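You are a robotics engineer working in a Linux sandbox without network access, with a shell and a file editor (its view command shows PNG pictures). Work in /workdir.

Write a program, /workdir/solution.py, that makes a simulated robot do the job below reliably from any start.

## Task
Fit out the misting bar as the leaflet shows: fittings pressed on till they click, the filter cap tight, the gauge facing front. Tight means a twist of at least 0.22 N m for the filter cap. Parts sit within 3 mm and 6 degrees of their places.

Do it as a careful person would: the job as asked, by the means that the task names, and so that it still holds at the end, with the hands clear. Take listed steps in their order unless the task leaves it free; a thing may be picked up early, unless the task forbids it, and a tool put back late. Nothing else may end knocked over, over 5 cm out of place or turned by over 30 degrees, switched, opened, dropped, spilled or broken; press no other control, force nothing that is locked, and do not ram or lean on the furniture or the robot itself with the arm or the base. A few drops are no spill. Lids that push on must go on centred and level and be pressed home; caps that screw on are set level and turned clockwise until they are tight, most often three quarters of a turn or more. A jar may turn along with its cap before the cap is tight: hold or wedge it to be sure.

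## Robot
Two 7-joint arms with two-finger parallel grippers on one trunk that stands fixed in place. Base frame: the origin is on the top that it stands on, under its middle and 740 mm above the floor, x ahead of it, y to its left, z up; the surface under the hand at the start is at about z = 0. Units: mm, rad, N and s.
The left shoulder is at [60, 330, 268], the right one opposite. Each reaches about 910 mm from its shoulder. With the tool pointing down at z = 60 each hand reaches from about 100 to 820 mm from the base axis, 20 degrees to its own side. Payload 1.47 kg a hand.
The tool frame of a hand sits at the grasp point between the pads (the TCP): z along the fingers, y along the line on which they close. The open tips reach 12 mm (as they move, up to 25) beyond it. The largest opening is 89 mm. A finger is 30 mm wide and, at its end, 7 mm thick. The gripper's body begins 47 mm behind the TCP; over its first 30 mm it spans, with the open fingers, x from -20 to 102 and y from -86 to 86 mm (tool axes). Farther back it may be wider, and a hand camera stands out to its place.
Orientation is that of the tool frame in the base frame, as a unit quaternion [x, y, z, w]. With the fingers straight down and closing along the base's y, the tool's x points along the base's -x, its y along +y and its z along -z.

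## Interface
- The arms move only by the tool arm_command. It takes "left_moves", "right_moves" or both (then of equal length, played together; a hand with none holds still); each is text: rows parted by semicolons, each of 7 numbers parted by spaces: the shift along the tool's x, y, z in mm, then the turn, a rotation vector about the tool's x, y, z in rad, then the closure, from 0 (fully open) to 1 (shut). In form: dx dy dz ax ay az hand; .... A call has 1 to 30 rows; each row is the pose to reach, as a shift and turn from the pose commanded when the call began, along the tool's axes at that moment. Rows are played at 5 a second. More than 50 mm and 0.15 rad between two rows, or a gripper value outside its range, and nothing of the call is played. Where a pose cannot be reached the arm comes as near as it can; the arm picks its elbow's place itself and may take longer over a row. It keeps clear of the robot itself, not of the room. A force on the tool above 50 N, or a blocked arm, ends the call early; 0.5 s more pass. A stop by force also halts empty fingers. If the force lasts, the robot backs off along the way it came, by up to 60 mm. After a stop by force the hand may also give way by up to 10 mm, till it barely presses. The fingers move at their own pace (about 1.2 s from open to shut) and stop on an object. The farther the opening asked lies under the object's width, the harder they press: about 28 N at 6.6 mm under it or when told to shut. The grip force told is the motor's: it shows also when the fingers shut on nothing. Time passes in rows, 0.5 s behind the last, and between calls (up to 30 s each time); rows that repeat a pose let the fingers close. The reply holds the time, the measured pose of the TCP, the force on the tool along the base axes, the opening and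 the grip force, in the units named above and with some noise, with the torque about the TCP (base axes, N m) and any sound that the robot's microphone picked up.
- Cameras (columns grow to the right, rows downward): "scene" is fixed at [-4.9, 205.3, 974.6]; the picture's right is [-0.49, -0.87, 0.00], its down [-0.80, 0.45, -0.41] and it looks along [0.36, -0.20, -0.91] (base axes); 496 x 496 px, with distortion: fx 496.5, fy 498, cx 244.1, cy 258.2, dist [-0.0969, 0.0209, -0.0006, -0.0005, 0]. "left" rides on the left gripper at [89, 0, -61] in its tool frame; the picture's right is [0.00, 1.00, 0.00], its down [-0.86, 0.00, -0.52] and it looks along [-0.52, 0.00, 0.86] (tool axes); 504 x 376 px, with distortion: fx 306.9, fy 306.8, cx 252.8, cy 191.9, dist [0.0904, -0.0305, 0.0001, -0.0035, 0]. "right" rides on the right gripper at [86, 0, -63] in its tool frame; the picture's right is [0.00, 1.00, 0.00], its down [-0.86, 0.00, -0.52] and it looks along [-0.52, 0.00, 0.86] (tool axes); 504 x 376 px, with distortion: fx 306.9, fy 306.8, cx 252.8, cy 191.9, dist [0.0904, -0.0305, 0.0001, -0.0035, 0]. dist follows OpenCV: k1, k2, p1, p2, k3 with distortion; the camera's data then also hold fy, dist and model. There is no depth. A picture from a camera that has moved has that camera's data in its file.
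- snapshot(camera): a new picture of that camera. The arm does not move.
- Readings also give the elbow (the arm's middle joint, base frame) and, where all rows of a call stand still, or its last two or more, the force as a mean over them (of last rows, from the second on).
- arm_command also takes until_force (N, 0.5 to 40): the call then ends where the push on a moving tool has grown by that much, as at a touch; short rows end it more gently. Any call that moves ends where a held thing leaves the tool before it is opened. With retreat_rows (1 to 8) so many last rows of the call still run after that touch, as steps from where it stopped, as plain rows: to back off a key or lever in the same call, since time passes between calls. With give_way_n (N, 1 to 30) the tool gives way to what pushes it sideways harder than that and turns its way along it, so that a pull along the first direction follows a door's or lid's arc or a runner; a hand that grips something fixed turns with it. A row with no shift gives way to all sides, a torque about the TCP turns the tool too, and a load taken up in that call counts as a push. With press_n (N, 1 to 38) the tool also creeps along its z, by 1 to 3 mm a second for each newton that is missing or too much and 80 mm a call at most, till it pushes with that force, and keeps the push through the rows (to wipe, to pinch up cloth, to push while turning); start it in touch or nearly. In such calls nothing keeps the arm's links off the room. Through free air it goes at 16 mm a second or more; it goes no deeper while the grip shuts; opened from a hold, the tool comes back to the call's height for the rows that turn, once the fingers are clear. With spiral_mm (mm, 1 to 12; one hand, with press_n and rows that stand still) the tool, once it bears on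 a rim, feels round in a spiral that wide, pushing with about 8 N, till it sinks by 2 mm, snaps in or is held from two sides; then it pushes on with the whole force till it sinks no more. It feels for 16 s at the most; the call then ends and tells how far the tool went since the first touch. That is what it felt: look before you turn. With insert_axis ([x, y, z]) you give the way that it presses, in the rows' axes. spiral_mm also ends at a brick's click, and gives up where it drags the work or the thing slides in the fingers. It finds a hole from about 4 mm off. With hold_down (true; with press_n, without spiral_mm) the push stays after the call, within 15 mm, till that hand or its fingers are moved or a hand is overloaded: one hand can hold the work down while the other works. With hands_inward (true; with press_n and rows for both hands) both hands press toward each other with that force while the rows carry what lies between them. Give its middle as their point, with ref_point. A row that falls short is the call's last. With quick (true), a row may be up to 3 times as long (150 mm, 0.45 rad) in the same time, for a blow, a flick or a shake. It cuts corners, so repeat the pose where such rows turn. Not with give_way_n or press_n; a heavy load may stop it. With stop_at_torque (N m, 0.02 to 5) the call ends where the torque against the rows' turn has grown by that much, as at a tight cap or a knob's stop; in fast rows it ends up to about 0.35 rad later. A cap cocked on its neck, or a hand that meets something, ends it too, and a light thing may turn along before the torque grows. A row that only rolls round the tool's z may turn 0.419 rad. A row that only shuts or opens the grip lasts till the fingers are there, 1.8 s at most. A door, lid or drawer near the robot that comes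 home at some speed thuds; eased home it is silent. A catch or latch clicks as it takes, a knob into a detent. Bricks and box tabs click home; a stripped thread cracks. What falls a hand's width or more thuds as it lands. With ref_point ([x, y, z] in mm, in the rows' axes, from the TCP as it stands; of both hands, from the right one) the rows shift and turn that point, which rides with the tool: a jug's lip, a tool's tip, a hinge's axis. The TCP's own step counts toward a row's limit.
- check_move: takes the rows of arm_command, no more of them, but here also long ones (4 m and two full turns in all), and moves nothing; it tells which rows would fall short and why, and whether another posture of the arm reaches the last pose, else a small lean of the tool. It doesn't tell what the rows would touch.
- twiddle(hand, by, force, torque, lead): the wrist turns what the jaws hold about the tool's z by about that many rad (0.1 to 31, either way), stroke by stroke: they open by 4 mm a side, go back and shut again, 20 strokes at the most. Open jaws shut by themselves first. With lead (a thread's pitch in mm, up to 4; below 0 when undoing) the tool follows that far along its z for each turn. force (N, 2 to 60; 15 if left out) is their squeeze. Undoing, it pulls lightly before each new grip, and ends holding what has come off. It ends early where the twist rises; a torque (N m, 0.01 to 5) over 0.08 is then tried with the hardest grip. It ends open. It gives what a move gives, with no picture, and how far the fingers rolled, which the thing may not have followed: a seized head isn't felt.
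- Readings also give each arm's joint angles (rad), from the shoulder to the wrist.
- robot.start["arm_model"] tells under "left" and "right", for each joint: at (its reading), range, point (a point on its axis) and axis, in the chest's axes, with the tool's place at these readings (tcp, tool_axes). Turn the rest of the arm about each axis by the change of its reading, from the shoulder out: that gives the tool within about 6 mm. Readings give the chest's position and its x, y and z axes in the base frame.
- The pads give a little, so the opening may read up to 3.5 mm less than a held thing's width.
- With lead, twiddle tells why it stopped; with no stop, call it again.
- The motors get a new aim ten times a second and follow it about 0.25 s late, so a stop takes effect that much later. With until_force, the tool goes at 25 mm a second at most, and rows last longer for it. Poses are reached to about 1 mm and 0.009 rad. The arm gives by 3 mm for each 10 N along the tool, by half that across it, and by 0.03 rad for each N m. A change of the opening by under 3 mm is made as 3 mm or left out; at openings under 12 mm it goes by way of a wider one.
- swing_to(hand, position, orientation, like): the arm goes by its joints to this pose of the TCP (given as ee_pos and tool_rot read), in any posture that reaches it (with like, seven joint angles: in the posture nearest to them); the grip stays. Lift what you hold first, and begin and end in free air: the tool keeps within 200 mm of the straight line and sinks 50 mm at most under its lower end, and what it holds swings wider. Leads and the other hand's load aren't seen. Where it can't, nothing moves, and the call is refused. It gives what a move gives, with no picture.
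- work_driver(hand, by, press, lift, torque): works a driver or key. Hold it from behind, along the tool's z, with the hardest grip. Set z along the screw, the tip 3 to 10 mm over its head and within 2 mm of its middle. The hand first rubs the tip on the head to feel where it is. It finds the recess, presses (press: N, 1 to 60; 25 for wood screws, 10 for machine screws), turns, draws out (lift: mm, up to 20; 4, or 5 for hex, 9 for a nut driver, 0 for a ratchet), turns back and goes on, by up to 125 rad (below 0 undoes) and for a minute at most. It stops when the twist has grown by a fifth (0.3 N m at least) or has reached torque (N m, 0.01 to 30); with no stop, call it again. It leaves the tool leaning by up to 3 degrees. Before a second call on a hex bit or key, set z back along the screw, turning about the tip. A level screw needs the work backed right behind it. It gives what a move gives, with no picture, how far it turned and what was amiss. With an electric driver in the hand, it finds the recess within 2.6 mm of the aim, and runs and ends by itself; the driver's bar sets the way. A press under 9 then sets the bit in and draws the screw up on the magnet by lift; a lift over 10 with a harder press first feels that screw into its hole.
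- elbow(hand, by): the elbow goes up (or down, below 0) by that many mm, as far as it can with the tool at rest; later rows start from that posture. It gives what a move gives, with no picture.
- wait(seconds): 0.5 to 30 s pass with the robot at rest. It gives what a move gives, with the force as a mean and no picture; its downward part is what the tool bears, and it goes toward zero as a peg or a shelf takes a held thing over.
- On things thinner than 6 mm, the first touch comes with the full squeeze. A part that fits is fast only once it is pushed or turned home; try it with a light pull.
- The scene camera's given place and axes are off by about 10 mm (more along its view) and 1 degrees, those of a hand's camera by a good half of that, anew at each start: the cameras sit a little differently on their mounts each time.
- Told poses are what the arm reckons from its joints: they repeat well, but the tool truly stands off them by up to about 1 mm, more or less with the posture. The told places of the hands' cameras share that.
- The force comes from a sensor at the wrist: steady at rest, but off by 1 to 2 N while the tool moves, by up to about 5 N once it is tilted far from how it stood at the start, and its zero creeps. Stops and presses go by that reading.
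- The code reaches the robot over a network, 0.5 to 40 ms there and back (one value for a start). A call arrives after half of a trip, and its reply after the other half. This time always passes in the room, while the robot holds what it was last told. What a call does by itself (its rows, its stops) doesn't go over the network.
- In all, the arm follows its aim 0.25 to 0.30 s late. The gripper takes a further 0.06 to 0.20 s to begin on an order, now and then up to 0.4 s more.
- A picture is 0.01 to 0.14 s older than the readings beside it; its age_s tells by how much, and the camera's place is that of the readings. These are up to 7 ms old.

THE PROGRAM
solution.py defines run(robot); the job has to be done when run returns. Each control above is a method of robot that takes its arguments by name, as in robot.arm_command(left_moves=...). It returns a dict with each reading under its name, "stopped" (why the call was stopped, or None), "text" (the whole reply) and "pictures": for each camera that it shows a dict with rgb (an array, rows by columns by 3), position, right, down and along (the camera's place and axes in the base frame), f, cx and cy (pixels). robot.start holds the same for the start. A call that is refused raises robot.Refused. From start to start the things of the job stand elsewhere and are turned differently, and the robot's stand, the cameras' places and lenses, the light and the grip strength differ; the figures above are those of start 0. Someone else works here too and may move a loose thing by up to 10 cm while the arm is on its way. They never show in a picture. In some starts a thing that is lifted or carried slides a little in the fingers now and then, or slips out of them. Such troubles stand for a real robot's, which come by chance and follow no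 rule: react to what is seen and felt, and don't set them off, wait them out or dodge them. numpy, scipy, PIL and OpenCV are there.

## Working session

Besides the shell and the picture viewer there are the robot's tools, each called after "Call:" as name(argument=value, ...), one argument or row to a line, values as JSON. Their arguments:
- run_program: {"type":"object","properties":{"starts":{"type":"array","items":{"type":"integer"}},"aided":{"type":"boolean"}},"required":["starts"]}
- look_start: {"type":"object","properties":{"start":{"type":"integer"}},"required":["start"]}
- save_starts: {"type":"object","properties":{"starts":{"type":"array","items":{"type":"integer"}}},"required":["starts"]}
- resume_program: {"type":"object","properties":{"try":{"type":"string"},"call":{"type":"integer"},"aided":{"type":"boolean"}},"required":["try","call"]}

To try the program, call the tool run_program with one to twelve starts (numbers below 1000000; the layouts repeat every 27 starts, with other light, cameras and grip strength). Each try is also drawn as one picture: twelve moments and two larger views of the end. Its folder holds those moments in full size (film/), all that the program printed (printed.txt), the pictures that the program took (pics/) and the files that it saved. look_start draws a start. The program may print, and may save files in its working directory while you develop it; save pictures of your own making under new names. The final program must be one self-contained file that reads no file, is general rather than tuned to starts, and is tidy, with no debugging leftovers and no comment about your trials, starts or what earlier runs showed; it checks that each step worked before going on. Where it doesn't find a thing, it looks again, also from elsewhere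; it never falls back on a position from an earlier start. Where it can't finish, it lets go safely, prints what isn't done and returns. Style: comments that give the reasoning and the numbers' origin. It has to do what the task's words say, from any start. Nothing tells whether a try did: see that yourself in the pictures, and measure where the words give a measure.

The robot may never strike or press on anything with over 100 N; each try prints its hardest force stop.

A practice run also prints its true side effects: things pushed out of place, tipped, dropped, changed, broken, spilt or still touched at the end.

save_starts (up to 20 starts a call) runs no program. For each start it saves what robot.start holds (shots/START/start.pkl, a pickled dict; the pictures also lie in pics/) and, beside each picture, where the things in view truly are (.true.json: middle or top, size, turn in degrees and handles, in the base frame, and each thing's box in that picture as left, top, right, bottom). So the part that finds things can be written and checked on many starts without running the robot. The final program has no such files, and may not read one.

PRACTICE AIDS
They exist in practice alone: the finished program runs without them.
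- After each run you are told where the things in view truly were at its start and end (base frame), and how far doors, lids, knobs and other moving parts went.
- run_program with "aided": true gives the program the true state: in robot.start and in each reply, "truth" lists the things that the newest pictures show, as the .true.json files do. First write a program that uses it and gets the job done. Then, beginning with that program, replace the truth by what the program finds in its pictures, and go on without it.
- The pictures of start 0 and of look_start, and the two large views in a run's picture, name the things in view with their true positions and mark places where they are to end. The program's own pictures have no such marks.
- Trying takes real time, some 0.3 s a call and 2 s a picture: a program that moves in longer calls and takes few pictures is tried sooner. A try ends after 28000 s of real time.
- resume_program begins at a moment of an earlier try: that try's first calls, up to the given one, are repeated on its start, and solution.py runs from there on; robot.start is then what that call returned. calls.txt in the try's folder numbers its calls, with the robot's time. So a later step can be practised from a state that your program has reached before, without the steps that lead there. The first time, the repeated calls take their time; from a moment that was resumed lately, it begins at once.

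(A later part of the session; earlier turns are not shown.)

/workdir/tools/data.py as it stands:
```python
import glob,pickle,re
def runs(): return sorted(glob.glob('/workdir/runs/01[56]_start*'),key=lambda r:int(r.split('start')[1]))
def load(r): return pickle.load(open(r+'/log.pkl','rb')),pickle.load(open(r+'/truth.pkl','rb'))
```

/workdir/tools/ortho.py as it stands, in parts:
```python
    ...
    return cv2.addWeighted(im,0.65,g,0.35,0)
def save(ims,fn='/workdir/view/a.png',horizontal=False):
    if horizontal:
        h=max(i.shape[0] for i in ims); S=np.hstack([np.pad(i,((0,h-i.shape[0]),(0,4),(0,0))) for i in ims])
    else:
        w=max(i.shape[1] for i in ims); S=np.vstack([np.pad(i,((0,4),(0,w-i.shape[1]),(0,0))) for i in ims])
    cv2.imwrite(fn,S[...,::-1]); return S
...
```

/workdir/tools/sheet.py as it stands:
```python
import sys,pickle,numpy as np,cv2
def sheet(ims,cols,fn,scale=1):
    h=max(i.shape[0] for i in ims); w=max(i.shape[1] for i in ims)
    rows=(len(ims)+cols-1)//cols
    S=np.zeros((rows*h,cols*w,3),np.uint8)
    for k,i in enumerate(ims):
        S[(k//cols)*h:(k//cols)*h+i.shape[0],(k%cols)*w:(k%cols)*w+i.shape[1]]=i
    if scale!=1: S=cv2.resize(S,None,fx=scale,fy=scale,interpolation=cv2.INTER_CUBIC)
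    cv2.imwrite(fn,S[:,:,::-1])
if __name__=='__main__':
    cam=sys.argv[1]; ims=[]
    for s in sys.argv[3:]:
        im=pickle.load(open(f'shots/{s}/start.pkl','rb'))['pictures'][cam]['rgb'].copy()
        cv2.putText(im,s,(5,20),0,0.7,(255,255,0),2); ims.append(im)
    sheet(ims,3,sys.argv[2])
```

```bash
cd /workdir && sed -n 300,510p src/h_job.py; cat tools/hook.py tools/tr.sh
```

```text
        and how far it allows."""
        options = []
        for hand in self.hands:
            space = self.space(hand, part)
            which, where, tools, opening, cost = clear_ways(space, holds, frames, 0.0)
            joints, strain = hand.chain.postures(tools, space, HOVER)
            cost += 0.3 * strain + 0.3 * (hand is not self.hand) + hand.distrust(tools)
            narrow = np.array([hold.narrow for hold in holds])[which]
            free = free_turns(hand, space, tools, joints, narrow, part.middle, by)
            options += [(Way(cost[k] + 3 * (abs(by) - free[k]), hand, holds[which[k]], frames[where[k]], joints[k], narrow[k]), free[k])
                        for k in np.flatnonzero(np.isfinite(cost) & (free > min(abs(by) - 0.01, 20 * DEG)))]
        if not options:
            raise Setback(f"no hand gets at the {part.name} to turn it")
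        way, free = min(options, key=lambda option: option[0].cost)
        way.hand.grip(way.opening)
        tool = self.come_over(part, way)
        way.hand.lower(raised(tool, 25))
        way.hand.lower(tool, 4)
        way.hand.grip(0)
        if abs(way.hand.gap - way.hold.width) > 4:
            raise Setback(f"the fingers did not close on the {part.name}")
        return way, np.sign(by) * free

    def screw_on(self, cap):
        """Turns the cap down stroke by stroke till the twist rises, then degree by degree."""
        hold = Hold(pose(UP * (7 + tip_reach(48.4))) @ FINGERS_DOWN, 48.4, 57, 57, 0)
        _, stroke = self.grip_to_turn(cap, [hold], cap.pose @ cap.twins, STROKE)
        hand = self.hand
        start, lowest = hand.pose, (self.home(cap, -1) @ hold.tool)[2, 3]
        slack, twist_now, turned = hand.torque, 0.0, 0.0
        hand.shift(-2.5 * UP)  # a light push lets the thread take
        while twist_now < TIGHT and turned < 5.5 * 2 * np.pi:
            sink = min(-stroke / (2 * np.pi) * PITCH, max(hand.pose[2, 3] - lowest, 0))
            if hand.roll(-stroke, sink, stop_at_torque=0.25):
                # A stop springs back a little, so the twist is read at rest.
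                for _ in range(14):
                    hand.play([[0, 0, 0, 0, 0, 1 * DEG]] * 3)
                    twist_now = max(twist_now, hand.torque - slack)
                    if twist_now > TIGHT:
                        break
            turned += angle(start[:3, 0], hand.pose[:3, 0])
            if twist_now > 0.27:  # tight enough, even if a weak grip slips before TIGHT
                break
            hand.grip(hold.narrow)
            hand.roll(-angle(start[:3, 0], hand.pose[:3, 0]), pace=0.4)
            hand.glide(pose((*start[:2, 3], hand.pose[2, 3]), start[:3, :3]))
            slack = hand.torque
            hand.grip(0)
        self.let_go(hold.narrow)
        if not self.in_seat(cap) or cap.mounted[2, 3] > SEATS["cap"].foot[2] + 2.5 or twist_now < 0.27:
            raise Setback(f"the cap is not tight and down: {twist_now:.2f} N m")

    def read_dial(self, gauge):
        """Fits the gauge's yaw in its socket, with the side that shows the needle as its face."""
        across = gauge.pose[:3, 1]
        views = self.look_with_either(carry(gauge.pose, DIAL[:3, 3]), 190, 2, dislike=lambda sights: 8 * np.maximum(0.6 - np.abs(sights @ across), 0))
        others = self.things(gauge)
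        frames = [fit(views, gauge.shape, gauge.pose @ turn(UP, by * DEG), np.array([1, 1, 2, 0.01, 0.01, 0.3]), others) for by in (0, -25, 25)]
        frame = max(frames, key=lambda frame: agreement(views, gauge.shape, frame, others)[0])
        votes = []
        for view in views:
            sign = 1 if (view.eye - frame[:3, 3]) @ frame[:3, 1] < 0 else -1
            face = frame @ turn(UP, np.pi * (sign < 0)) @ DIAL @ pose(10 * UP)
            if unit(view.eye - face[:3, 3]) @ face[:3, 2] > 0.33:
                # The needle is at least 19 % darker than the dial; the plain back varies by 2 %.
                votes.append(sign * (needle_contrast(view, face) - 0.07))
        if not votes or agreement(views, gauge.shape, frame, others)[0] < 0.24:
            raise Setback("the gauge's dial can't be made out")
        yaw = heading(inverse(self.stand.pose)[:3, :3] @ frame[:3, 0] * np.sign(sum(votes)))
        gauge.mounted = pose(gauge.mounted[:3, 3]) @ turn(UP, yaw)
        self.restack()
        return yaw

    def face_front(self, gauge):
        """Turns the gauge, still loose in its socket. Pictures give its yaw only to 8 degrees,
        but flat pads on its two faces square it exactly. So the hand's yaw is taken for the
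        gauge's, and the last look only shows that the face is in front and not the back."""
        holds = [Hold(pose(DIAL[:3, 3]) @ turn(Y, lean * DEG) @ pose(UP * (5 + tip_reach(20))) @ FINGERS_DOWN, 20, 32, 32, 0) for lean in (0, -20, 20, -35, 35)]
        squared = False
        for _ in range(6):
            yaw = self.read_dial(gauge)
            if squared and abs(yaw) < 20 * DEG:
                return
            way, free = self.grip_to_turn(gauge, holds, gauge.pose @ gauge.twins, -yaw)
            hand = way.hand

            def held_yaw(near):
                held = inverse(self.stand.pose) @ hand.pose @ inverse(way.hold.tool)
                return near + (heading(held[:3, 0]) - near + np.pi / 2) % np.pi - np.pi / 2

            yaw = held_yaw(yaw)
            by = np.clip(-yaw, -abs(free) - 2 * DEG, abs(free) + 2 * DEG)
            hand.swivel(by, gauge.middle, stop_at_torque=0.2)
            yaw = held_yaw(yaw + by)
            squared = abs(yaw) < 1.5 * DEG
            gauge.mounted = pose(gauge.mounted[:3, 3]) @ turn(UP, yaw)
            self.restack()
            self.let_go(way.opening)
        raise Setback("the gauge does not turn to the front")

    # ---- Setbacks

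    def ways_back(self):
        """Where what is held may be put: upright where it stood, or else on a free place with the
        hand leaning as when it took it, which is sure to keep the fingers off the table."""
        hand, part = self.hand, self.hand.part
        if hand.origin[2, 2] > 0.96 and hand.origin[2, 3] < RACK_TOP:
            yield hand.origin @ part.twins
        for place in free_places(self, part, hand.origin[:3, 3]):
            yield put_at(place + 10 * UP, part, turn(UP, ANY_YAW) @ hand.origin @ hand.hold.tool @ hand.grasp)

    def free_hand(self):
        """Gets the hand empty and clear."""
        hand = self.hand
        if hand.part is None and hand.opening == 0 and hand.gap > 3:
            hand.grip(hand.gap + 8)
        hand.shift(10 * UP)
        self.leave()
        for frames in self.ways_back() if hand.part else ():
            try:
                return self.lay_down(frames)
            except Setback:
                if hand.part is None:
                    return
        if hand.part:
            hand.feel(raised(hand.pose, -hand.foot_height - 10), 3, 12)
            self.let_go(hand.hold.narrow)

    def recover(self, part, trouble):
        """Frees the hand and finds out where the things now are that were being handled."""
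        hand, moved = self.hand, getattr(trouble, "things", [])
        hand.mishaps += [] if moved else [hand.aim]
        self.free_hand()
        self.catch_up(moved)
        if hand.taken in self.parts and hand.taken is not part and hand.taken.mounted is None:
            self.catch_up([hand.taken])
        hand.taken, seat = None, SEATS[part.name]
        place = part.whereabouts if part.pose is None else part.middle
        from_seat = np.inf if place is None else length((place - self.home(part)[:3, 3])[:2])
        if isinstance(trouble, Slipped) and part.pose is None and from_seat < 50:  # it may have dropped into its seat
            part.mounted = pose(np.add(seat.foot, seat.loose * UP))
            self.restack()
        if part.mounted is not None:
            self.in_seat(part)
        elif part.pose is not None and part not in moved and from_seat > 3:
            self.find(part)

    def make_fast(self, part):
        """Takes a part from whatever state it is in to its finished one, as a piece of the stand."""
        if part.pose is None:
            self.find(part)
        if part.mounted is None:
            self.mount(part)
        if part.name == "gauge":
            self.face_front(part)
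        if part.name == "cap":
            self.screw_on(part)
        else:
            self.press(part)
        part.mounted[2, 3] = SEATS[part.name].foot[2]
        self.stand.reshape(self.stand.shape.joined(part.shape, part.mounted))
        self.parts.remove(part)

    def fit_out(self, part):
        """Does a part's step, taking it up again after each setback; returns whether it is done."""
        self.link.sounds.clear()
        self.steady.clear()
        for hand in self.hands:
            hand.mishaps.clear()
        trouble = None
        for _ in range(8):
            try:
                if trouble:
                    self.recover(part, trouble)
                self.make_fast(part)
                return True
            except (Setback, self.robot.Refused) as setback:
                trouble = setback
                print(f"{part.name}: {trouble}")
                if isinstance(trouble, Lost):
                    break
        self.free_hand()
        return False

    def work(self, undone):
        """Does the job, and strikes each part off the list once it is fast."""
        for part in self.parts:
            part.holds = holds_on(part)
        self.survey()
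        parts = {part.name: part for part in self.parts}
        for name in SEATS:
            if NEEDS.get(name) not in undone and self.fit_out(parts[name]):
                undone.remove(name)
        for hand in self.hands:
            self.park(hand)


def run(robot):
    undone = list(SEATS)
    try:
        Fitter(robot).work(undone)
    except (Setback, robot.Refused) as trouble:
        print(f"Stopped: {trouble}")
    print("Not done: " + ", ".join(undone) if undone else "The misting bar is fitted out.")


# ======== development tracing (not part of the final program)
import pickle as _pickle, time as _time, traceback as _tb
_LOG, _DEPTH, _OUT, _T = [], [0], open("trace.txt", "w"), [0.0]
_NAMES = {'cap': 'filter cap', 'tap': 'tap grip', 'coupling': 'hose coupling', 'gauge': 'pressure gauge', 'screen': 'filter screen', 'stopper': 'end stopper', 'stand': 'misting bar stand', 'leaflet': 'leaflet'}
for _c in ('red', 'green', 'yellow'):
    _NAMES[_c + ' riser'] = _c + ' riser pipe'; _NAMES[_c + ' nozzle'] = _c + ' mist nozzle'
_TRUTH, _BENCH = {}, []
def _v(a, n=1): return "[" + " ".join(f"{x:.{n}f}" for x in np.ravel(a)) + "]"
def _say(s):
    _OUT.write(f"{len(_LOG):4d} t{_T[0]:6.1f} c{_time.process_time():5.0f} " + "  " * _DEPTH[0] + s + "\n"); _OUT.flush()
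def _short(a):
    if isinstance(a, Thing): return a.name
    if isinstance(a, Hand): return a.side
    if isinstance(a, Way):
        t = a.frame @ a.hold.tool
        return f"<{a.hand.side[0]} c{a.cost:.1f} phi{angle(a.hold.tool[:3,2],-UP)/DEG:.0f} lean{angle(t[:3,2],-UP)/DEG:.0f}{'u' if t[2,0]>0 else 'd'} w{a.hold.width:.0f} o{a.opening:.0f} h{a.hold.cost:.1f} q{_v(a.joints)}>"
    if isinstance(a, (bool, np.bool_, str)) or a is None: return str(a)
    if isinstance(a, (int, float)): return f"{a:.2f}"
    if isinstance(a, np.ndarray) and a.shape == (4, 4): return "@" + _v(a[:3, 3])
    if isinstance(a, np.ndarray) and a.size <= 7: return _v(a)
    if isinstance(a, (list, tuple)) and len(a) < 13: return "(" + ",".join(map(_short, a)) + ")"
    return "."
def _err(thing, frame):
    t = _TRUTH.get(_NAMES.get(thing.name))
    if frame is None or t is None: return ""
    if thing.name == 'stand': return f" err{_v(frame[:2,3]-t['centre'][:2])} yaw{(heading(frame[:3,0])/DEG-t['yaw']+180)%360-180:.1f}"
    if thing.flat: return ""
    return f" err{_v(carry(frame,thing.shape.middle)-t['centre'])} tilt {angle(frame[:3,2],UP)/DEG:.1f}/{t.get('tilt')}"
def _state(b):
    h = b.hand
    return dict(corr={x.side: x.correction.copy() for x in b.hands}, held=h.part and (h.part.name, h.grasp.copy(), tuple(h.hold)), hand=h.side, floor=b.floor,
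                casts={x.side: np.median(x.casts, 0) if x.casts else None for x in b.hands}, opening={x.side: x.opening for x in b.hands},
                poses={t.name: None if t.pose is None else t.pose.copy() for t in (b.stand, b.leaflet, *b.parts)}, done=dict(_DONE),
                mounted={t.name: None if t.mounted is None else t.mounted.copy() for t in b.parts},
                boards=[(None if t.pose is None else t.pose.copy(), t.shape.slabs[1][2][1] * 2) for t in b.boards])
def _keep(f):
    def fit_out(self, part):
        _STATES[part.name] = dict(_state(self), call=len(_LOG), clutter=self.clutter[0].shape.balls, mount={x.side: x.mount for x in self.hands})
        _pickle.dump(_STATES, open("states.pkl", "wb"))
        r = f(self, part)
        if r: _DONE[part.name] = part.mounted.copy()
        return r
    return fit_out
_STATES, _DONE = {}, {}
Fitter.fit_out = _keep(Fitter.fit_out)
_init = Fitter.__init__
def _init2(self, robot):
    _init(self, robot); _BENCH[:] = [self]
Fitter.__init__ = _init2
class Spy:
    def __init__(s, robot): s._r, s.start, s.Refused = robot, robot.start, robot.Refused
    def __getattr__(s, name):
        f = getattr(s._r, name)
        def call(**k):
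            try: r = f(**k)
            except s.Refused as e:
                _LOG.append((name, k, str(e))); _say(f"!! {name} refused: {e}"); raise
            _LOG.append((name, k, {**r, 'pictures': {c: {n: v for n, v in p.items() if n != 'rgb'} for c, p in (r.get('pictures') or {}).items()}}))
            _T[0] = r.get('t', _T[0])
            if name == 'snapshot':
                if _BENCH: _LOG[-1][2]['state'] = _state(_BENCH[0])
                tr = r.get('truth') or []
                for t in (tr.get('things', []) if isinstance(tr, dict) else tr): _TRUTH[t['name']] = t
                _say(f". snapshot #{sum(l[0]=='snapshot' for l in _LOG)} {k['camera']}")
            elif name != 'check_move':
                h = k.get('hand') or ('left' if 'left_moves' in k else 'right')
                rows = k.get(h + '_moves', '').split(';')
                opt = {n: v for n, v in k.items() if n not in ('left_moves', 'right_moves', 'hand', 'position', 'orientation', 'like', 'insert_axis')}
                _say(f". {name[:5]} {h[0]} n{len(rows)} {opt or ''} p{_v(r[h+'_ee_pos'])} f{_v(r[h+'_contact_force'])} tz{r[h+'_wrist_torque'][2]:.2f} g{r[h+'_finger_gap']:.1f}"
                     + (f" q{_v(r[h+'_joint angles'])}" if name == 'swing_to' else "") + (f" STOP {r['stopped']}" if r.get('stopped') else "") + (f" HEARD {r['heard']}" if r.get('heard') else ""))
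            return r
        return call
def _trace(cls, names):
    for name in names.split():
        if not hasattr(cls, name): continue
        def wrap(f, name=name):
            def g(self, *a, **k):
                _say(f"{name}({', '.join(map(_short, a))})"); _DEPTH[0] += 1
                try: r = f(self, *a, **k)
                except Exception as e:
                    _DEPTH[0] -= 1; _say(f"{name} XX {type(e).__name__}: {e}"); raise
                _DEPTH[0] -= 1
                extra = ""
                if name == 'find': a = (0, a[0])
                if name in ('spot', 'still_there', 'find'): extra = _err(a[1], a[1].pose) + (" at" + _v(a[1].middle, 0) if a[1].pose is not None else "")
                if name == 'sight_load': extra = _err(self.hand.part, self.hand.pose @ self.hand.grasp) if self.hand.part else ''
                if r is not None or extra: _say(f"{name} -> {_short(r)}{extra}")
                return r
            return g
        setattr(cls, name, wrap(getattr(cls, name)))
_trace(Fitter, "survey adjust_camera spot find still_there take sight_load start_thread in_seat bring_over let_go lay_down insert lay_out mount touch_top press grip_to_turn come_over screw_on read_dial face_front recover seated fit_out inspect set_down free_hand catch_up")
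def _watch(name, show):
    f = globals()[name]
    def g(*a):
        r = f(*a); _say(f"{name}: {show(a, r)}"); return r
    globals()[name] = g
_watch('locate_load', lambda a, r: f"views {len(a[0])} score {r[1]:.2f} foot{_v(r[0][:3,3]-a[2][:3,3])} tilt {angle(r[0][:3,2],a[2][:3,2])/DEG:.1f} each{_v([agreement([v],a[1].shape,r[0])[0] for v in a[0]],2)} doubt {doubt(a[0],a[1].shape,r[0]):.2f}")
_print = print
def print(*a):
    _say("PRINT " + " ".join(map(str, a))); _print(*a)
_run = run
def run(robot):
    try: _run(Spy(robot))
    except BaseException:
        _say(_tb.format_exc()); raise
    finally:
        _pickle.dump(({**robot.start, 'pictures': {c: {n: v for n, v in p.items() if n != 'rgb'} for c, p in robot.start['pictures'].items()}}, _LOG), open("log.pkl", "wb"))
#!/bin/bash
# tr.sh RUN FROM TO [all]
f=$(ls -d /workdir/runs/$1*|head -1)/trace.txt
if [ -n "$4" ]; then pat="^$"; else pat="swing\|snapshot\|still_there(\|check_grasp(\|spot(\|set_down("; fi
awk -v a=$2 -v b=$3 '$1>=a && $1<=b' $f | grep -v "$pat" | sed 's/ c *[0-9]* / /; s/  */ /g; s/arm_c //; s/; the commanded pose is now the measured one//' | cut -c1-190
```

```bash
cd /workdir && ls runs | tail -20; ls data/032/*|head -30; tools/tr.sh 032_start5 634 650 all; cat tools/plan1.py | head -60
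```

```text
027_start3
028_start3
029_start0
030_start0
031_start0
031_start12
031_start13
031_start3
032_start1
032_start16
032_start19
032_start2
032_start20
032_start22
032_start24
032_start26
032_start4
032_start5
032_start6
032_start7
data/032/032_start16:
calls.txt
film
film.png
log.pkl
pics
printed.txt
solution.py
states.pkl
trace.txt

data/032/032_start19:
calls.txt
film
film.png
log.pkl
pics
printed.txt
solution.py
states.pkl
trace.txt

data/032/032_start22:
calls.txt
film
film.png
log.pkl
pics
printed.txt
solution.py
 634 t1209.5 . l n1 p[367.9 25.1 122.3] f[2.7 0.0 28.8] tz-0.01 g0.0 HEARD snap
 635 t1211.0 . l n5 p[367.8 24.4 143.9] f[0.6 0.4 0.2] tz-0.02 g0.0
 636 t1212.2 . l n3 p[367.5 24.8 234.8] f[0.4 0.0 -0.3] tz-0.02 g0.0
 636 t1212.2 fit_out -> True
 636 t1212.2 fit_out(tap)
 636 t1212.2 mount(tap)
 636 t1212.2 take(tap, <r c3.2 phi0 lean0d w34 o47 h1.7 q[1.3 1.0 0.0 0.9 0.0 1.3 -1.2]>)
 637 t1214.3 . r n1 p[-185.1 -445.4 342.6] f[-0.1 0.1 0.7] tz-0.02 g47.4
 638 t1216.9 . swing l n1 p[263.9 620.6 273.0] f[1.3 0.8 -0.1] tz-0.05 g0.0 q[-0.9 -0.1 -0.0 2.0 0.0 1.6 -2.1]
 639 t1219.5 . swing l n1 p[-185.4 444.1 343.1] f[0.4 -1.7 -0.2] tz0.11 g0.0 q[-2.6 -0.1 -0.1 1.8 -0.0 2.1 -2.1]
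 640 t1222.2 . swing r n1 p[13.5 -671.3 349.9] f[0.1 0.1 0.5] tz-0.01 g47.4 q[-1.7 -0.1 -0.0 1.7 -0.0 1.9 1.4]
 641 t1224.2 . swing r n1 p[379.3 -602.0 374.8] f[0.1 0.2 0.4] tz-0.01 g47.4 q[-1.1 -0.0 0.4 1.6 0.0 1.7 0.5]
 642 t1227.2 . swing r n1 p[619.3 -162.9 295.9] f[0.1 0.1 0.6] tz-0.02 g47.4 q[0.3 0.5 -0.0 1.2 -0.0 1.6 -0.4]
 643 t1228.3 . swing r n1 p[616.1 -120.5 287.7] f[0.1 -0.3 0.6] tz-0.03 g47.4 q[0.4 0.5 0.0 1.1 -0.0 1.6 -0.4] STOP stopped (right hand): the force on the tool passed its limit at 50 N (the 
 643 t1228.3 take XX Setback: the right hand's swing was stopped: stopped (right hand): the force on the tool passed its limit at 50 N (the readings are from after the stop)
 643 t1228.3 mount XX Setback: the right hand's swing was stopped: stopped (right hand): the force on the tool passed its limit at 50 N (the readings are from after the stop)
 643 t1228.3 PRINT tap: the right hand's swing was stopped: stopped (right hand): the force on the tool passed its limit at 50 N (the readings are from after the stop)
 643 t1228.3 recover(tap, .)
 643 t1228.3 free_hand()
 644 t1229.2 . r n1 p[616.5 -121.8 298.4] f[0.0 0.1 0.8] tz-0.02 g47.4
 644 t1229.2 catch_up(())
 644 t1229.2 find(tap)
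 645 t1231.7 . swing r n1 p[228.3 -734.6 321.9] f[0.2 -0.2 0.7] tz-0.01 g47.4 q[-1.1 0.2 -0.0 1.5 0.0 1.8 -0.4]
 646 t1234.1 . swing r n1 p[-185.5 -444.0 343.2] f[-0.2 0.2 0.8] tz-0.03 g47.4 q[-2.5 -0.1 -0.2 1.9 -0.0 2.1 -0.4]
 647 t1236.8 . swing l n1 p[75.0 602.7 236.9] f[2.1 -0.7 -0.2] tz-0.18 g0.0 q[-1.5 -0.1 -0.1 2.2 0.1 1.7 -2.2]
 648 t1238.6 . swing l n1 p[298.1 414.3 141.0] f[1.5 0.3 0.1] tz-0.11 g0.0 q[-0.6 -0.2 0.0 2.5 0.3 1.4 -2.3]
 649 t1238.6 . snapshot #117 left
 650 t1240.9 . swing l n1 p[298.5 270.1 141.1] f[-1.5 0.0 0.1] tz-0.12 g0.0 q[0.5 -0.2 0.0 2.5 -0.3 1.3 -2.5]
exec(open('/workdir/tools/dev.py').read())
class FakeRobot:
    Refused=Exception
    def __init__(s,n): s.start=pickle.load(open(f'/workdir/shots/{n}/start.pkl','rb'))
def fake_bench(run):
    n=int(run.split('start')[1]); b=Fitter(FakeRobot(n)); L,T=load(run); LAB=pickle.load(open(run+'/label.pkl','rb'))
    b.stand,b.boards,b.leaflet,_=furniture(T); b.floor=0
    for x,p in zip(b.boards,LAB['boards']): x.pose=p
    for p in b.parts:
        p.pose=LAB[p.name]
        p.holds = holds_on(p)
        if p.pose[2,2]<.9: p.pose=raised(p.pose,-hovering(p,p.pose,Space(b.things(p))))
    return b
def desc(w):
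    t=w.frame@w.hold.tool
    return f"{w.hand.side[0]} c{w.cost:.1f} phi{angle(w.hold.tool[:3,2],-UP)/DEG:.0f} lean{angle(t[:3,2],-UP)/DEG:.0f}{'u' if t[2,0]>0 else 'd'} w{w.hold.width:.0f} o{w.opening:.0f} h{w.hold.cost:.1f}"
if __name__=='__main__':
  for run in runs()[int(sys.argv[1])::2]:
    b=fake_bench(run); P={p.name:p for p in b.parts}; print(run[-8:],b.stand.pose[:2,3],round(heading(b.stand.pose[:3,0])/DEG))
    for n in SEATS:
        p=P[n]; t0=time.time(); w=best_move(b,p,p.pose,*b.seat_goals(p)); 
        if w: out=desc(w); b.hand=w.hand
        else:
            try: m,w,f=b.rearrange(p); out='RELAY '+m.name+' '+desc(w)+str(f[0,:3,3])
            except Setback as e: out='FAIL '+str(e)
        t1=time.time()
        p.mounted=pose(SEATS[n].foot); b.restack()
        try: pr=desc(b.best_way_on(p,pressing_holds(p.shape.corners[:,2].max()),b.home(p)@turn(UP,ANY_YAW)))[:17]
        except Setback as e: pr='FAIL press'
        print(f'   {n:14}{t1-t0:.1f}s',out,'| press',pr,flush=True)
```

```bash
cd /workdir && tools/tr.sh 032_start22 690 760 | cut -c1-170 | head -120
```

```text
 691 t1286.9 sight_load -> True err[0.3 0.7 -0.2] tilt 0.2/0
 692 t1288.1 . l n1 {'until_force': 6.0} p[325.7 315.1 93.3] f[-1.8 0.9 -0.3] tz0.03 g34.0
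 693 t1289.9 . l n7 {'until_force': 4} p[326.2 315.2 86.2] f[-1.9 1.2 -0.3] tz0.04 g34.0 STOP stopped in row 6 (left hand): the force on the tool changed by as much as wa
 694 t1290.7 . l n1 p[326.2 315.2 84.1] f[-1.9 1.2 -0.2] tz0.04 g34.0
 695 t1291.5 . l n1 p[326.0 315.3 81.0] f[-1.8 1.1 -0.5] tz0.04 g34.0
 695 t1291.5 set_down -> 0.88
 695 t1291.5 let_go(47.00)
 696 t1292.7 . l n1 p[326.1 315.3 80.9] f[-1.9 0.8 -0.1] tz0.05 g46.8
 697 t1293.9 . l n3 p[325.6 315.0 101.3] f[-1.7 0.8 -0.3] tz0.03 g47.2
 698 t1295.2 . l n4 p[324.8 315.2 234.7] f[-1.8 0.6 -0.3] tz0.04 g46.8
 698 t1295.2 press(tap)
 698 t1295.2 touch_top(tap)
 699 t1297.5 . l n1 p[324.9 315.2 234.7] f[-1.7 0.9 -0.2] tz0.03 g0.0
 699 t1297.5 come_over(tap, <l c0.6 phi20 lean20u w0 o0 h1.4 q[-0.1 -0.3 0.0 2.6 0.2 1.2 -1.2]>)
 701 t1301.2 still_there -> True err[1.0 -0.4] yaw-0.0 at[274 276 93]
 701 t1301.2 come_over -> @[331.8 311.9 88.9]
 702 t1307.8 . l n6 {'until_force': 6.0} p[331.6 311.8 107.4] f[-1.2 0.7 -0.3] tz0.05 g0.0
 703 t1310.6 . l n11 {'until_force': 3} p[332.2 311.9 88.7] f[-1.5 0.6 0.8] tz0.05 g0.0 STOP stopped in row 11 (left hand): the force on the tool changed by as much as wa
 703 t1310.6 touch_top -> @[331.8 311.9 88.9]
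 704 t1311.4 . l n1 p[332.3 312.0 88.0] f[-2.7 1.6 6.8] tz0.04 g0.0
 705 t1312.2 . l n1 p[332.4 312.1 87.5] f[-4.7 -0.6 14.6] tz0.05 g0.0
 706 t1313.0 . l n1 p[332.4 311.9 86.3] f[-5.6 2.0 20.5] tz0.04 g0.0 HEARD snap
 707 t1314.6 . l n5 p[331.7 311.6 99.0] f[-1.3 0.9 -0.2] tz0.03 g0.0
 708 t1316.0 . l n4 p[330.9 312.0 235.2] f[-1.4 0.7 -0.6] tz0.04 g0.0
 708 t1316.0 fit_out -> True
 708 t1316.0 fit_out(gauge)
 708 t1316.0 mount(gauge)
 708 t1316.0 take(gauge, <r c3.1 phi15 lean15d w20 o33 h1.7 q[0.7 -0.1 0.0 2.4 -0.2 1.1 -0.8]>)
 709 t1327.7 . r n1 p[-185.9 -444.7 343.1] f[-1.1 -0.7 -0.3] tz0.09 g32.8
 714 t1338.5 still_there -> True err[0.8 -1.4 -0.3] tilt 0.0/0 at[293 -161 22]
 714 t1338.5 still_there -> True err[1.0 -0.3 -1.2] tilt 0.0/0 at[375 -142 46]
 715 t1346.2 . r n7 {'until_force': 6.0} p[374.2 -133.0 147.1] f[-2.1 0.3 0.6] tz0.09 g32.8
 716 t1346.2 still_there -> True err[0.8 -1.4 -0.3] tilt 0.0/0 at[293 -161 22]
 716 t1346.2 still_there -> True err[0.9 -0.1 -1.2] tilt 0.0/0 at[375 -142 46]
 717 t1347.5 . r n1 {'until_force': 6.0} p[374.4 -132.7 132.3] f[-1.7 0.5 0.8] tz0.08 g32.8
 718 t1350.3 . r n11 {'until_force': 4} p[375.0 -132.5 101.8] f[-2.0 0.4 0.8] tz0.07 g32.8
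 719 t1351.5 . r n1 p[375.8 -131.7 103.5] f[0.2 0.7 2.8] tz0.10 g18.8
 720 t1352.7 . r n4 p[375.1 -132.4 130.8] f[-1.9 0.3 0.4] tz0.08 g0.0 STOP stopped in row 4 (right hand): the held thing left the tool
 720 t1352.7 take XX Slipped: the gauge slipped out
 720 t1352.7 mount XX Slipped: the gauge slipped out
 720 t1352.7 PRINT gauge: the gauge slipped out
 720 t1352.7 recover(gauge, .)
 720 t1352.7 free_hand()
 721 t1353.5 . r n1 p[375.5 -132.1 141.4] f[-1.7 0.4 0.7] tz0.07 g0.0
 722 t1354.7 . r n3 p[374.9 -132.2 235.0] f[-1.9 0.5 0.5] tz0.06 g0.0
 722 t1354.7 catch_up(())
 722 t1354.7 find(gauge)
 728 t1360.0 spot -> False
 734 t1370.4 spot -> False
 740 t1377.9 spot -> True err[1.0 -0.6 -1.2] tilt 0.0/0 at[371 -149 46]
 746 t1385.9 spot -> False
 754 t1400.3 spot -> False
```

```bash
cd /workdir && tools/tr.sh 032_start22 722 800 all | grep -v swing | cut -c1-150 | head -60; ls data/032/032_start22/pics | tail -32 | tr '\n' ' '; cat tools/replay.py | head -50; cat tools/dev.py
```

```text
 722 t1354.7 . r n3 p[374.9 -132.2 235.0] f[-1.9 0.5 0.5] tz0.06 g0.0
 722 t1354.7 catch_up(())
 722 t1354.7 find(gauge)
 724 t1356.1 . snapshot #155 right
 726 t1357.9 . snapshot #156 right
 728 t1360.0 . snapshot #157 right
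 728 t1360.0 spot((.,.,.), gauge, [375.1 -132.4 130.8], 230.00)
 728 t1360.0 spot -> False
 730 t1364.2 . snapshot #158 right
 732 t1367.0 . snapshot #159 right
 734 t1370.4 . snapshot #160 right
 734 t1370.4 spot((.,.,.), gauge, [300.0 150.0 0.0], 230.00)
 734 t1370.4 spot -> False
 736 t1373.3 . snapshot #161 right
 738 t1375.4 . snapshot #162 right
 740 t1377.9 . snapshot #163 right
 740 t1377.9 spot((.,.,.), gauge, [300.0 -150.0 0.0], 230.00)
 740 t1377.9 spot -> True err[1.0 -0.6 -1.2] tilt 0.0/0 at[371 -149 46]
 742 t1382.3 . snapshot #164 right
 744 t1384.2 . snapshot #165 right
 746 t1385.9 . snapshot #166 right
 746 t1385.9 spot((.,.,.,.,.,.), gauge, [371.0 -148.6 45.8], 60.00)
 746 t1385.9 spot -> False
 750 t1396.6 . snapshot #167 left
 752 t1398.7 . snapshot #168 left
 754 t1400.3 . snapshot #169 left
 754 t1400.3 spot((.,.,.), gauge, [300.0 420.0 0.0], 230.00)
 754 t1400.3 spot -> False
 758 t1407.4 . snapshot #170 right
 760 t1409.7 . snapshot #171 right
 762 t1411.7 . snapshot #172 right
 762 t1411.7 spot((.,.,.), gauge, [300.0 -420.0 0.0], 230.00)
 762 t1411.7 spot -> False
 762 t1411.7 find XX Lost: the gauge is nowhere to be seen
 762 t1411.7 PRINT gauge: the gauge is nowhere to be seen
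 762 t1411.7 free_hand()
 763 t1413.8 . r n1 p[419.2 -527.0 235.4] f[-1.2 -0.2 1.0] tz-0.16 g0.0
 763 t1413.8 fit_out -> False
 765 t1419.2 PRINT Not done: screen, cap, gauge
785_right.json 785_right.png 787_right.json 787_right.png 789_right.json 789_right.png 791_right.json 791_right.png 793_right.json 793_right.png 795_right.json 795_right.png 797_right.json 797_right.png 799_right.json 799_right.png 801_right.json 801_right.png 803_right.json 803_right.png 807_left.json 807_left.png 809_left.json 809_left.png 811_left.json 811_left.png 816_right.json 816_right.png 818_right.json 818_right.png 820_right.json 820_right.png """exec this; replay(run, upto) re-runs the present sources on a recorded try and returns the Fitter at that call."""
exec(open('/workdir/tools/dev.py').read())
import re as _re
class Stop(BaseException): pass
def load_run(run):
    run=glob.glob(f'/workdir/runs/{run}*')[0] if not run.startswith('/') else run
    start,log=pickle.load(open(run+'/log.pkl','rb'))
    fs=iter(sorted((f for f in glob.glob(run+'/pics/*.png') if not os.path.basename(f).startswith('000_')),key=lambda f:int(os.path.basename(f).split('_')[0])))
    for c,p in start['pictures'].items(): p['rgb']=cv2.imread(f'{run}/pics/000_{c}.png')[:,:,::-1]
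    for name,k,r in log:
        if name=='snapshot': r['file']=next(fs)
    return start,log
def with_rgb(r):
    if 'file' in r:
        r={**r,'pictures':{c:{**p,'rgb':cv2.imread(r['file'])[:,:,::-1]} for c,p in r['pictures'].items()}}
    return r
class ReplayRobot:
    class Refused(Exception): pass
    def __init__(s,run,upto=None): s.start,s.log=load_run(run); s.n=0; s.upto=len(s.log) if upto is None else upto
    def __getattr__(s,name):
        def call(**k):
            if s.n>=s.upto: raise Stop('end')
            nm,kk,r=s.log[s.n]
            if nm!=name: raise Stop(f'diverged at {s.n}: {name} vs {nm}')
            s.n+=1
            if isinstance(r,str): raise s.Refused(r)
            return with_rgb(r)
        return call
def replay(run,upto=None):
    rb=ReplayRobot(run,upto); b=Fitter(rb)
    try: b.work(list(SEATS))
    except (Stop,Setback) as e: print('replay:',repr(e),rb.n); b.tb=e.__traceback__
    return b
def local_of(b,fn):
    tb=b.tb; out=None
    while tb:
        if tb.tb_frame.f_code.co_name==fn: out=tb.tb_frame.f_locals
        tb=tb.tb_next
    return out
def all_views(run,hands=None):
    start,log=load_run(run); H=hands or {s:FakeHand(s) for s in('left','right')}; last=start; V=[]
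    for i,(name,k,r) in enumerate(log):
        if name=='snapshot':
            v=View(with_rgb(r)['pictures'][k['camera']],H[k['camera']].at(last),H[k['camera']]); v.call=i+1; v.truth={t['name']:t for t in r.get('truth',[])}; V.append(v)
        elif name!='check_move' and not isinstance(r,str): last=r
    return V,H
import sys,pickle,time,glob
sys.path.insert(0,'/workdir/tools')
from data import *
from sheet import sheet
import os
exec(''.join(open(f).read() for f in sorted(glob.glob('/workdir/src/[a-z]_*.py'))))
np.set_printoptions(precision=2,suppress=True,linewidth=190)
class FakeHand:
    def __init__(s,side): s.side=side; s.correction=pose(); s.calibrated=False; s.casts=[]; s.part=None
    def at(s,r): s.pose=pose(r[s.side+'_ee_pos'],Rotation.from_quat(r[s.side+'_tool_rot']).as_matrix()); s.gap=r[s.side+'_finger_gap']; return s
def views_of(run,corr=False):
    L,T=load(run); H={s:FakeHand(s) for s in('left','right')}; V=[]
    if corr:
        C=pickle.load(open(run+'/corr.pkl','rb'))
        for s in H: H[s].correction=C[s]; H[s].calibrated=True
    for tag,h,r,last in L:
        v=View(r['pictures'][h],H[h].at(last),H[h]); v.tag=tag; V.append(v)
    return V,T,H
def flat(t,extra=0): return pose((t['centre'][0],t['centre'][1],0))@turn(UP,t['yaw']*DEG+extra)
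def overlay(v,items,zoom=3,size=None,centre=None,others=()):
    im=cv2.resize(v.rgb,None,fx=zoom,fy=zoom,interpolation=cv2.INTER_CUBIC)
    for shape,frame in items:
        o=Outline(v,shape,frame,others)
        for p in v.project(carry(frame,o.points)): cv2.circle(im,tuple(np.int32(np.round((p+.5)*zoom-.5))),0 if zoom<2.1 else 1,(255,0,255),-1)
    if size:
        c=(v.project(centre)+.5)*zoom; im=cv2.getRectSubPix(im,(size,size),(float(c[0]),float(c[1])))
    return np.ascontiguousarray(im[::-1,::-1])
NAMES={'cap':'filter cap','tap':'tap grip','coupling':'hose coupling','gauge':'pressure gauge','screen':'filter screen','stopper':'end stopper','stand':'misting bar stand','leaflet':'leaflet'}
for c in('red','green','yellow'): NAMES[c+' riser']=c+' riser pipe'; NAMES[c+' nozzle']=c+' mist nozzle'
def err(th,T):
    if th.pose is None: return 'none'
    t=T[NAMES[th.name]] if th.name!='board' else min((T['ware board L'],T['ware board R']),key=lambda t:abs(t['centre'][1]-th.pose[1,3]))
    if th.flat:
        P=flat(t,0 if th.name=='stand' else np.pi/2)
        if th.name=='leaflet': P=P@pose((-96.5,0,0))
        s=step_of(inverse(P)@th.pose); return s[[0,1,5]]*[1,1,57.3]
    return np.r_[th.middle-t['centre'],angle(th.pose[:3,2],UP)/DEG-t['tilt']]
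def furniture(T):
    stand,boards,leaflet,parts=make_things()
    stand.pose=flat(T['misting bar stand'])
    for b,s in zip(boards,'LR'): b.pose=flat(T['ware board '+s],np.pi/2)
    if T['leaflet']['centre'][1]<-400: T['leaflet']=dict(T['leaflet'],centre=[565,214,133],yaw=-88)
    leaflet.pose=flat(T['leaflet'],np.pi/2)@pose((-96.5,0,0))
    return stand,boards,leaflet,parts
```

```bash
cd /workdir && cat tools/sheet.py; cat > tools/pics.py <<'EOF'
"""pics.py RUNDIR cols scale n1 n2 ... (snapshot numbers) -> view/a.png"""
import sys,glob,os,cv2,numpy as np
run=sys.argv[1]; run=run if run.startswith('/') or os.path.isdir(run) else glob.glob(f'/workdir/runs/{run}*')[0]
fs=sorted((f for f in glob.glob(run+'/pics/*.png') if not os.path.basename(f).startswith('000_')),key=lambda f:int(os.path.basename(f).split('_')[0]))
cols,sc=int(sys.argv[2]),float(sys.argv[3]); ims=[]
for n in sys.argv[4:]:
    im=cv2.resize(cv2.imread(fs[int(n)-1])[::-1,::-1],None,fx=sc,fy=sc,interpolation=cv2.INTER_CUBIC); cv2.putText(im,n,(5,20),0,.6,(255,0,255),2); ims.append(im)
while len(ims)%cols: ims.append(0*ims[0])
cv2.imwrite('/workdir/view/a.png',np.vstack([np.hstack(ims[i:i+cols]) for i in range(0,len(ims),cols)]))
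EOF
python3 tools/pics.py data/032/032_start22 3 1 153 154 155 161 164 166
```

```text
import sys,pickle,numpy as np,cv2
def sheet(ims,cols,fn,scale=1):
    h=max(i.shape[0] for i in ims); w=max(i.shape[1] for i in ims)
    rows=(len(ims)+cols-1)//cols
    S=np.zeros((rows*h,cols*w,3),np.uint8)
    for k,i in enumerate(ims):
        S[(k//cols)*h:(k//cols)*h+i.shape[0],(k%cols)*w:(k%cols)*w+i.shape[1]]=i
    if scale!=1: S=cv2.resize(S,None,fx=scale,fy=scale,interpolation=cv2.INTER_CUBIC)
    cv2.imwrite(fn,S[:,:,::-1])
if __name__=='__main__':
    cam=sys.argv[1]; ims=[]
    for s in sys.argv[3:]:
        im=pickle.load(open(f'shots/{s}/start.pkl','rb'))['pictures'][cam]['rgb'].copy()
        cv2.putText(im,s,(5,20),0,0.7,(255,255,0),2); ims.append(im)
    sheet(ims,3,sys.argv[2])
```

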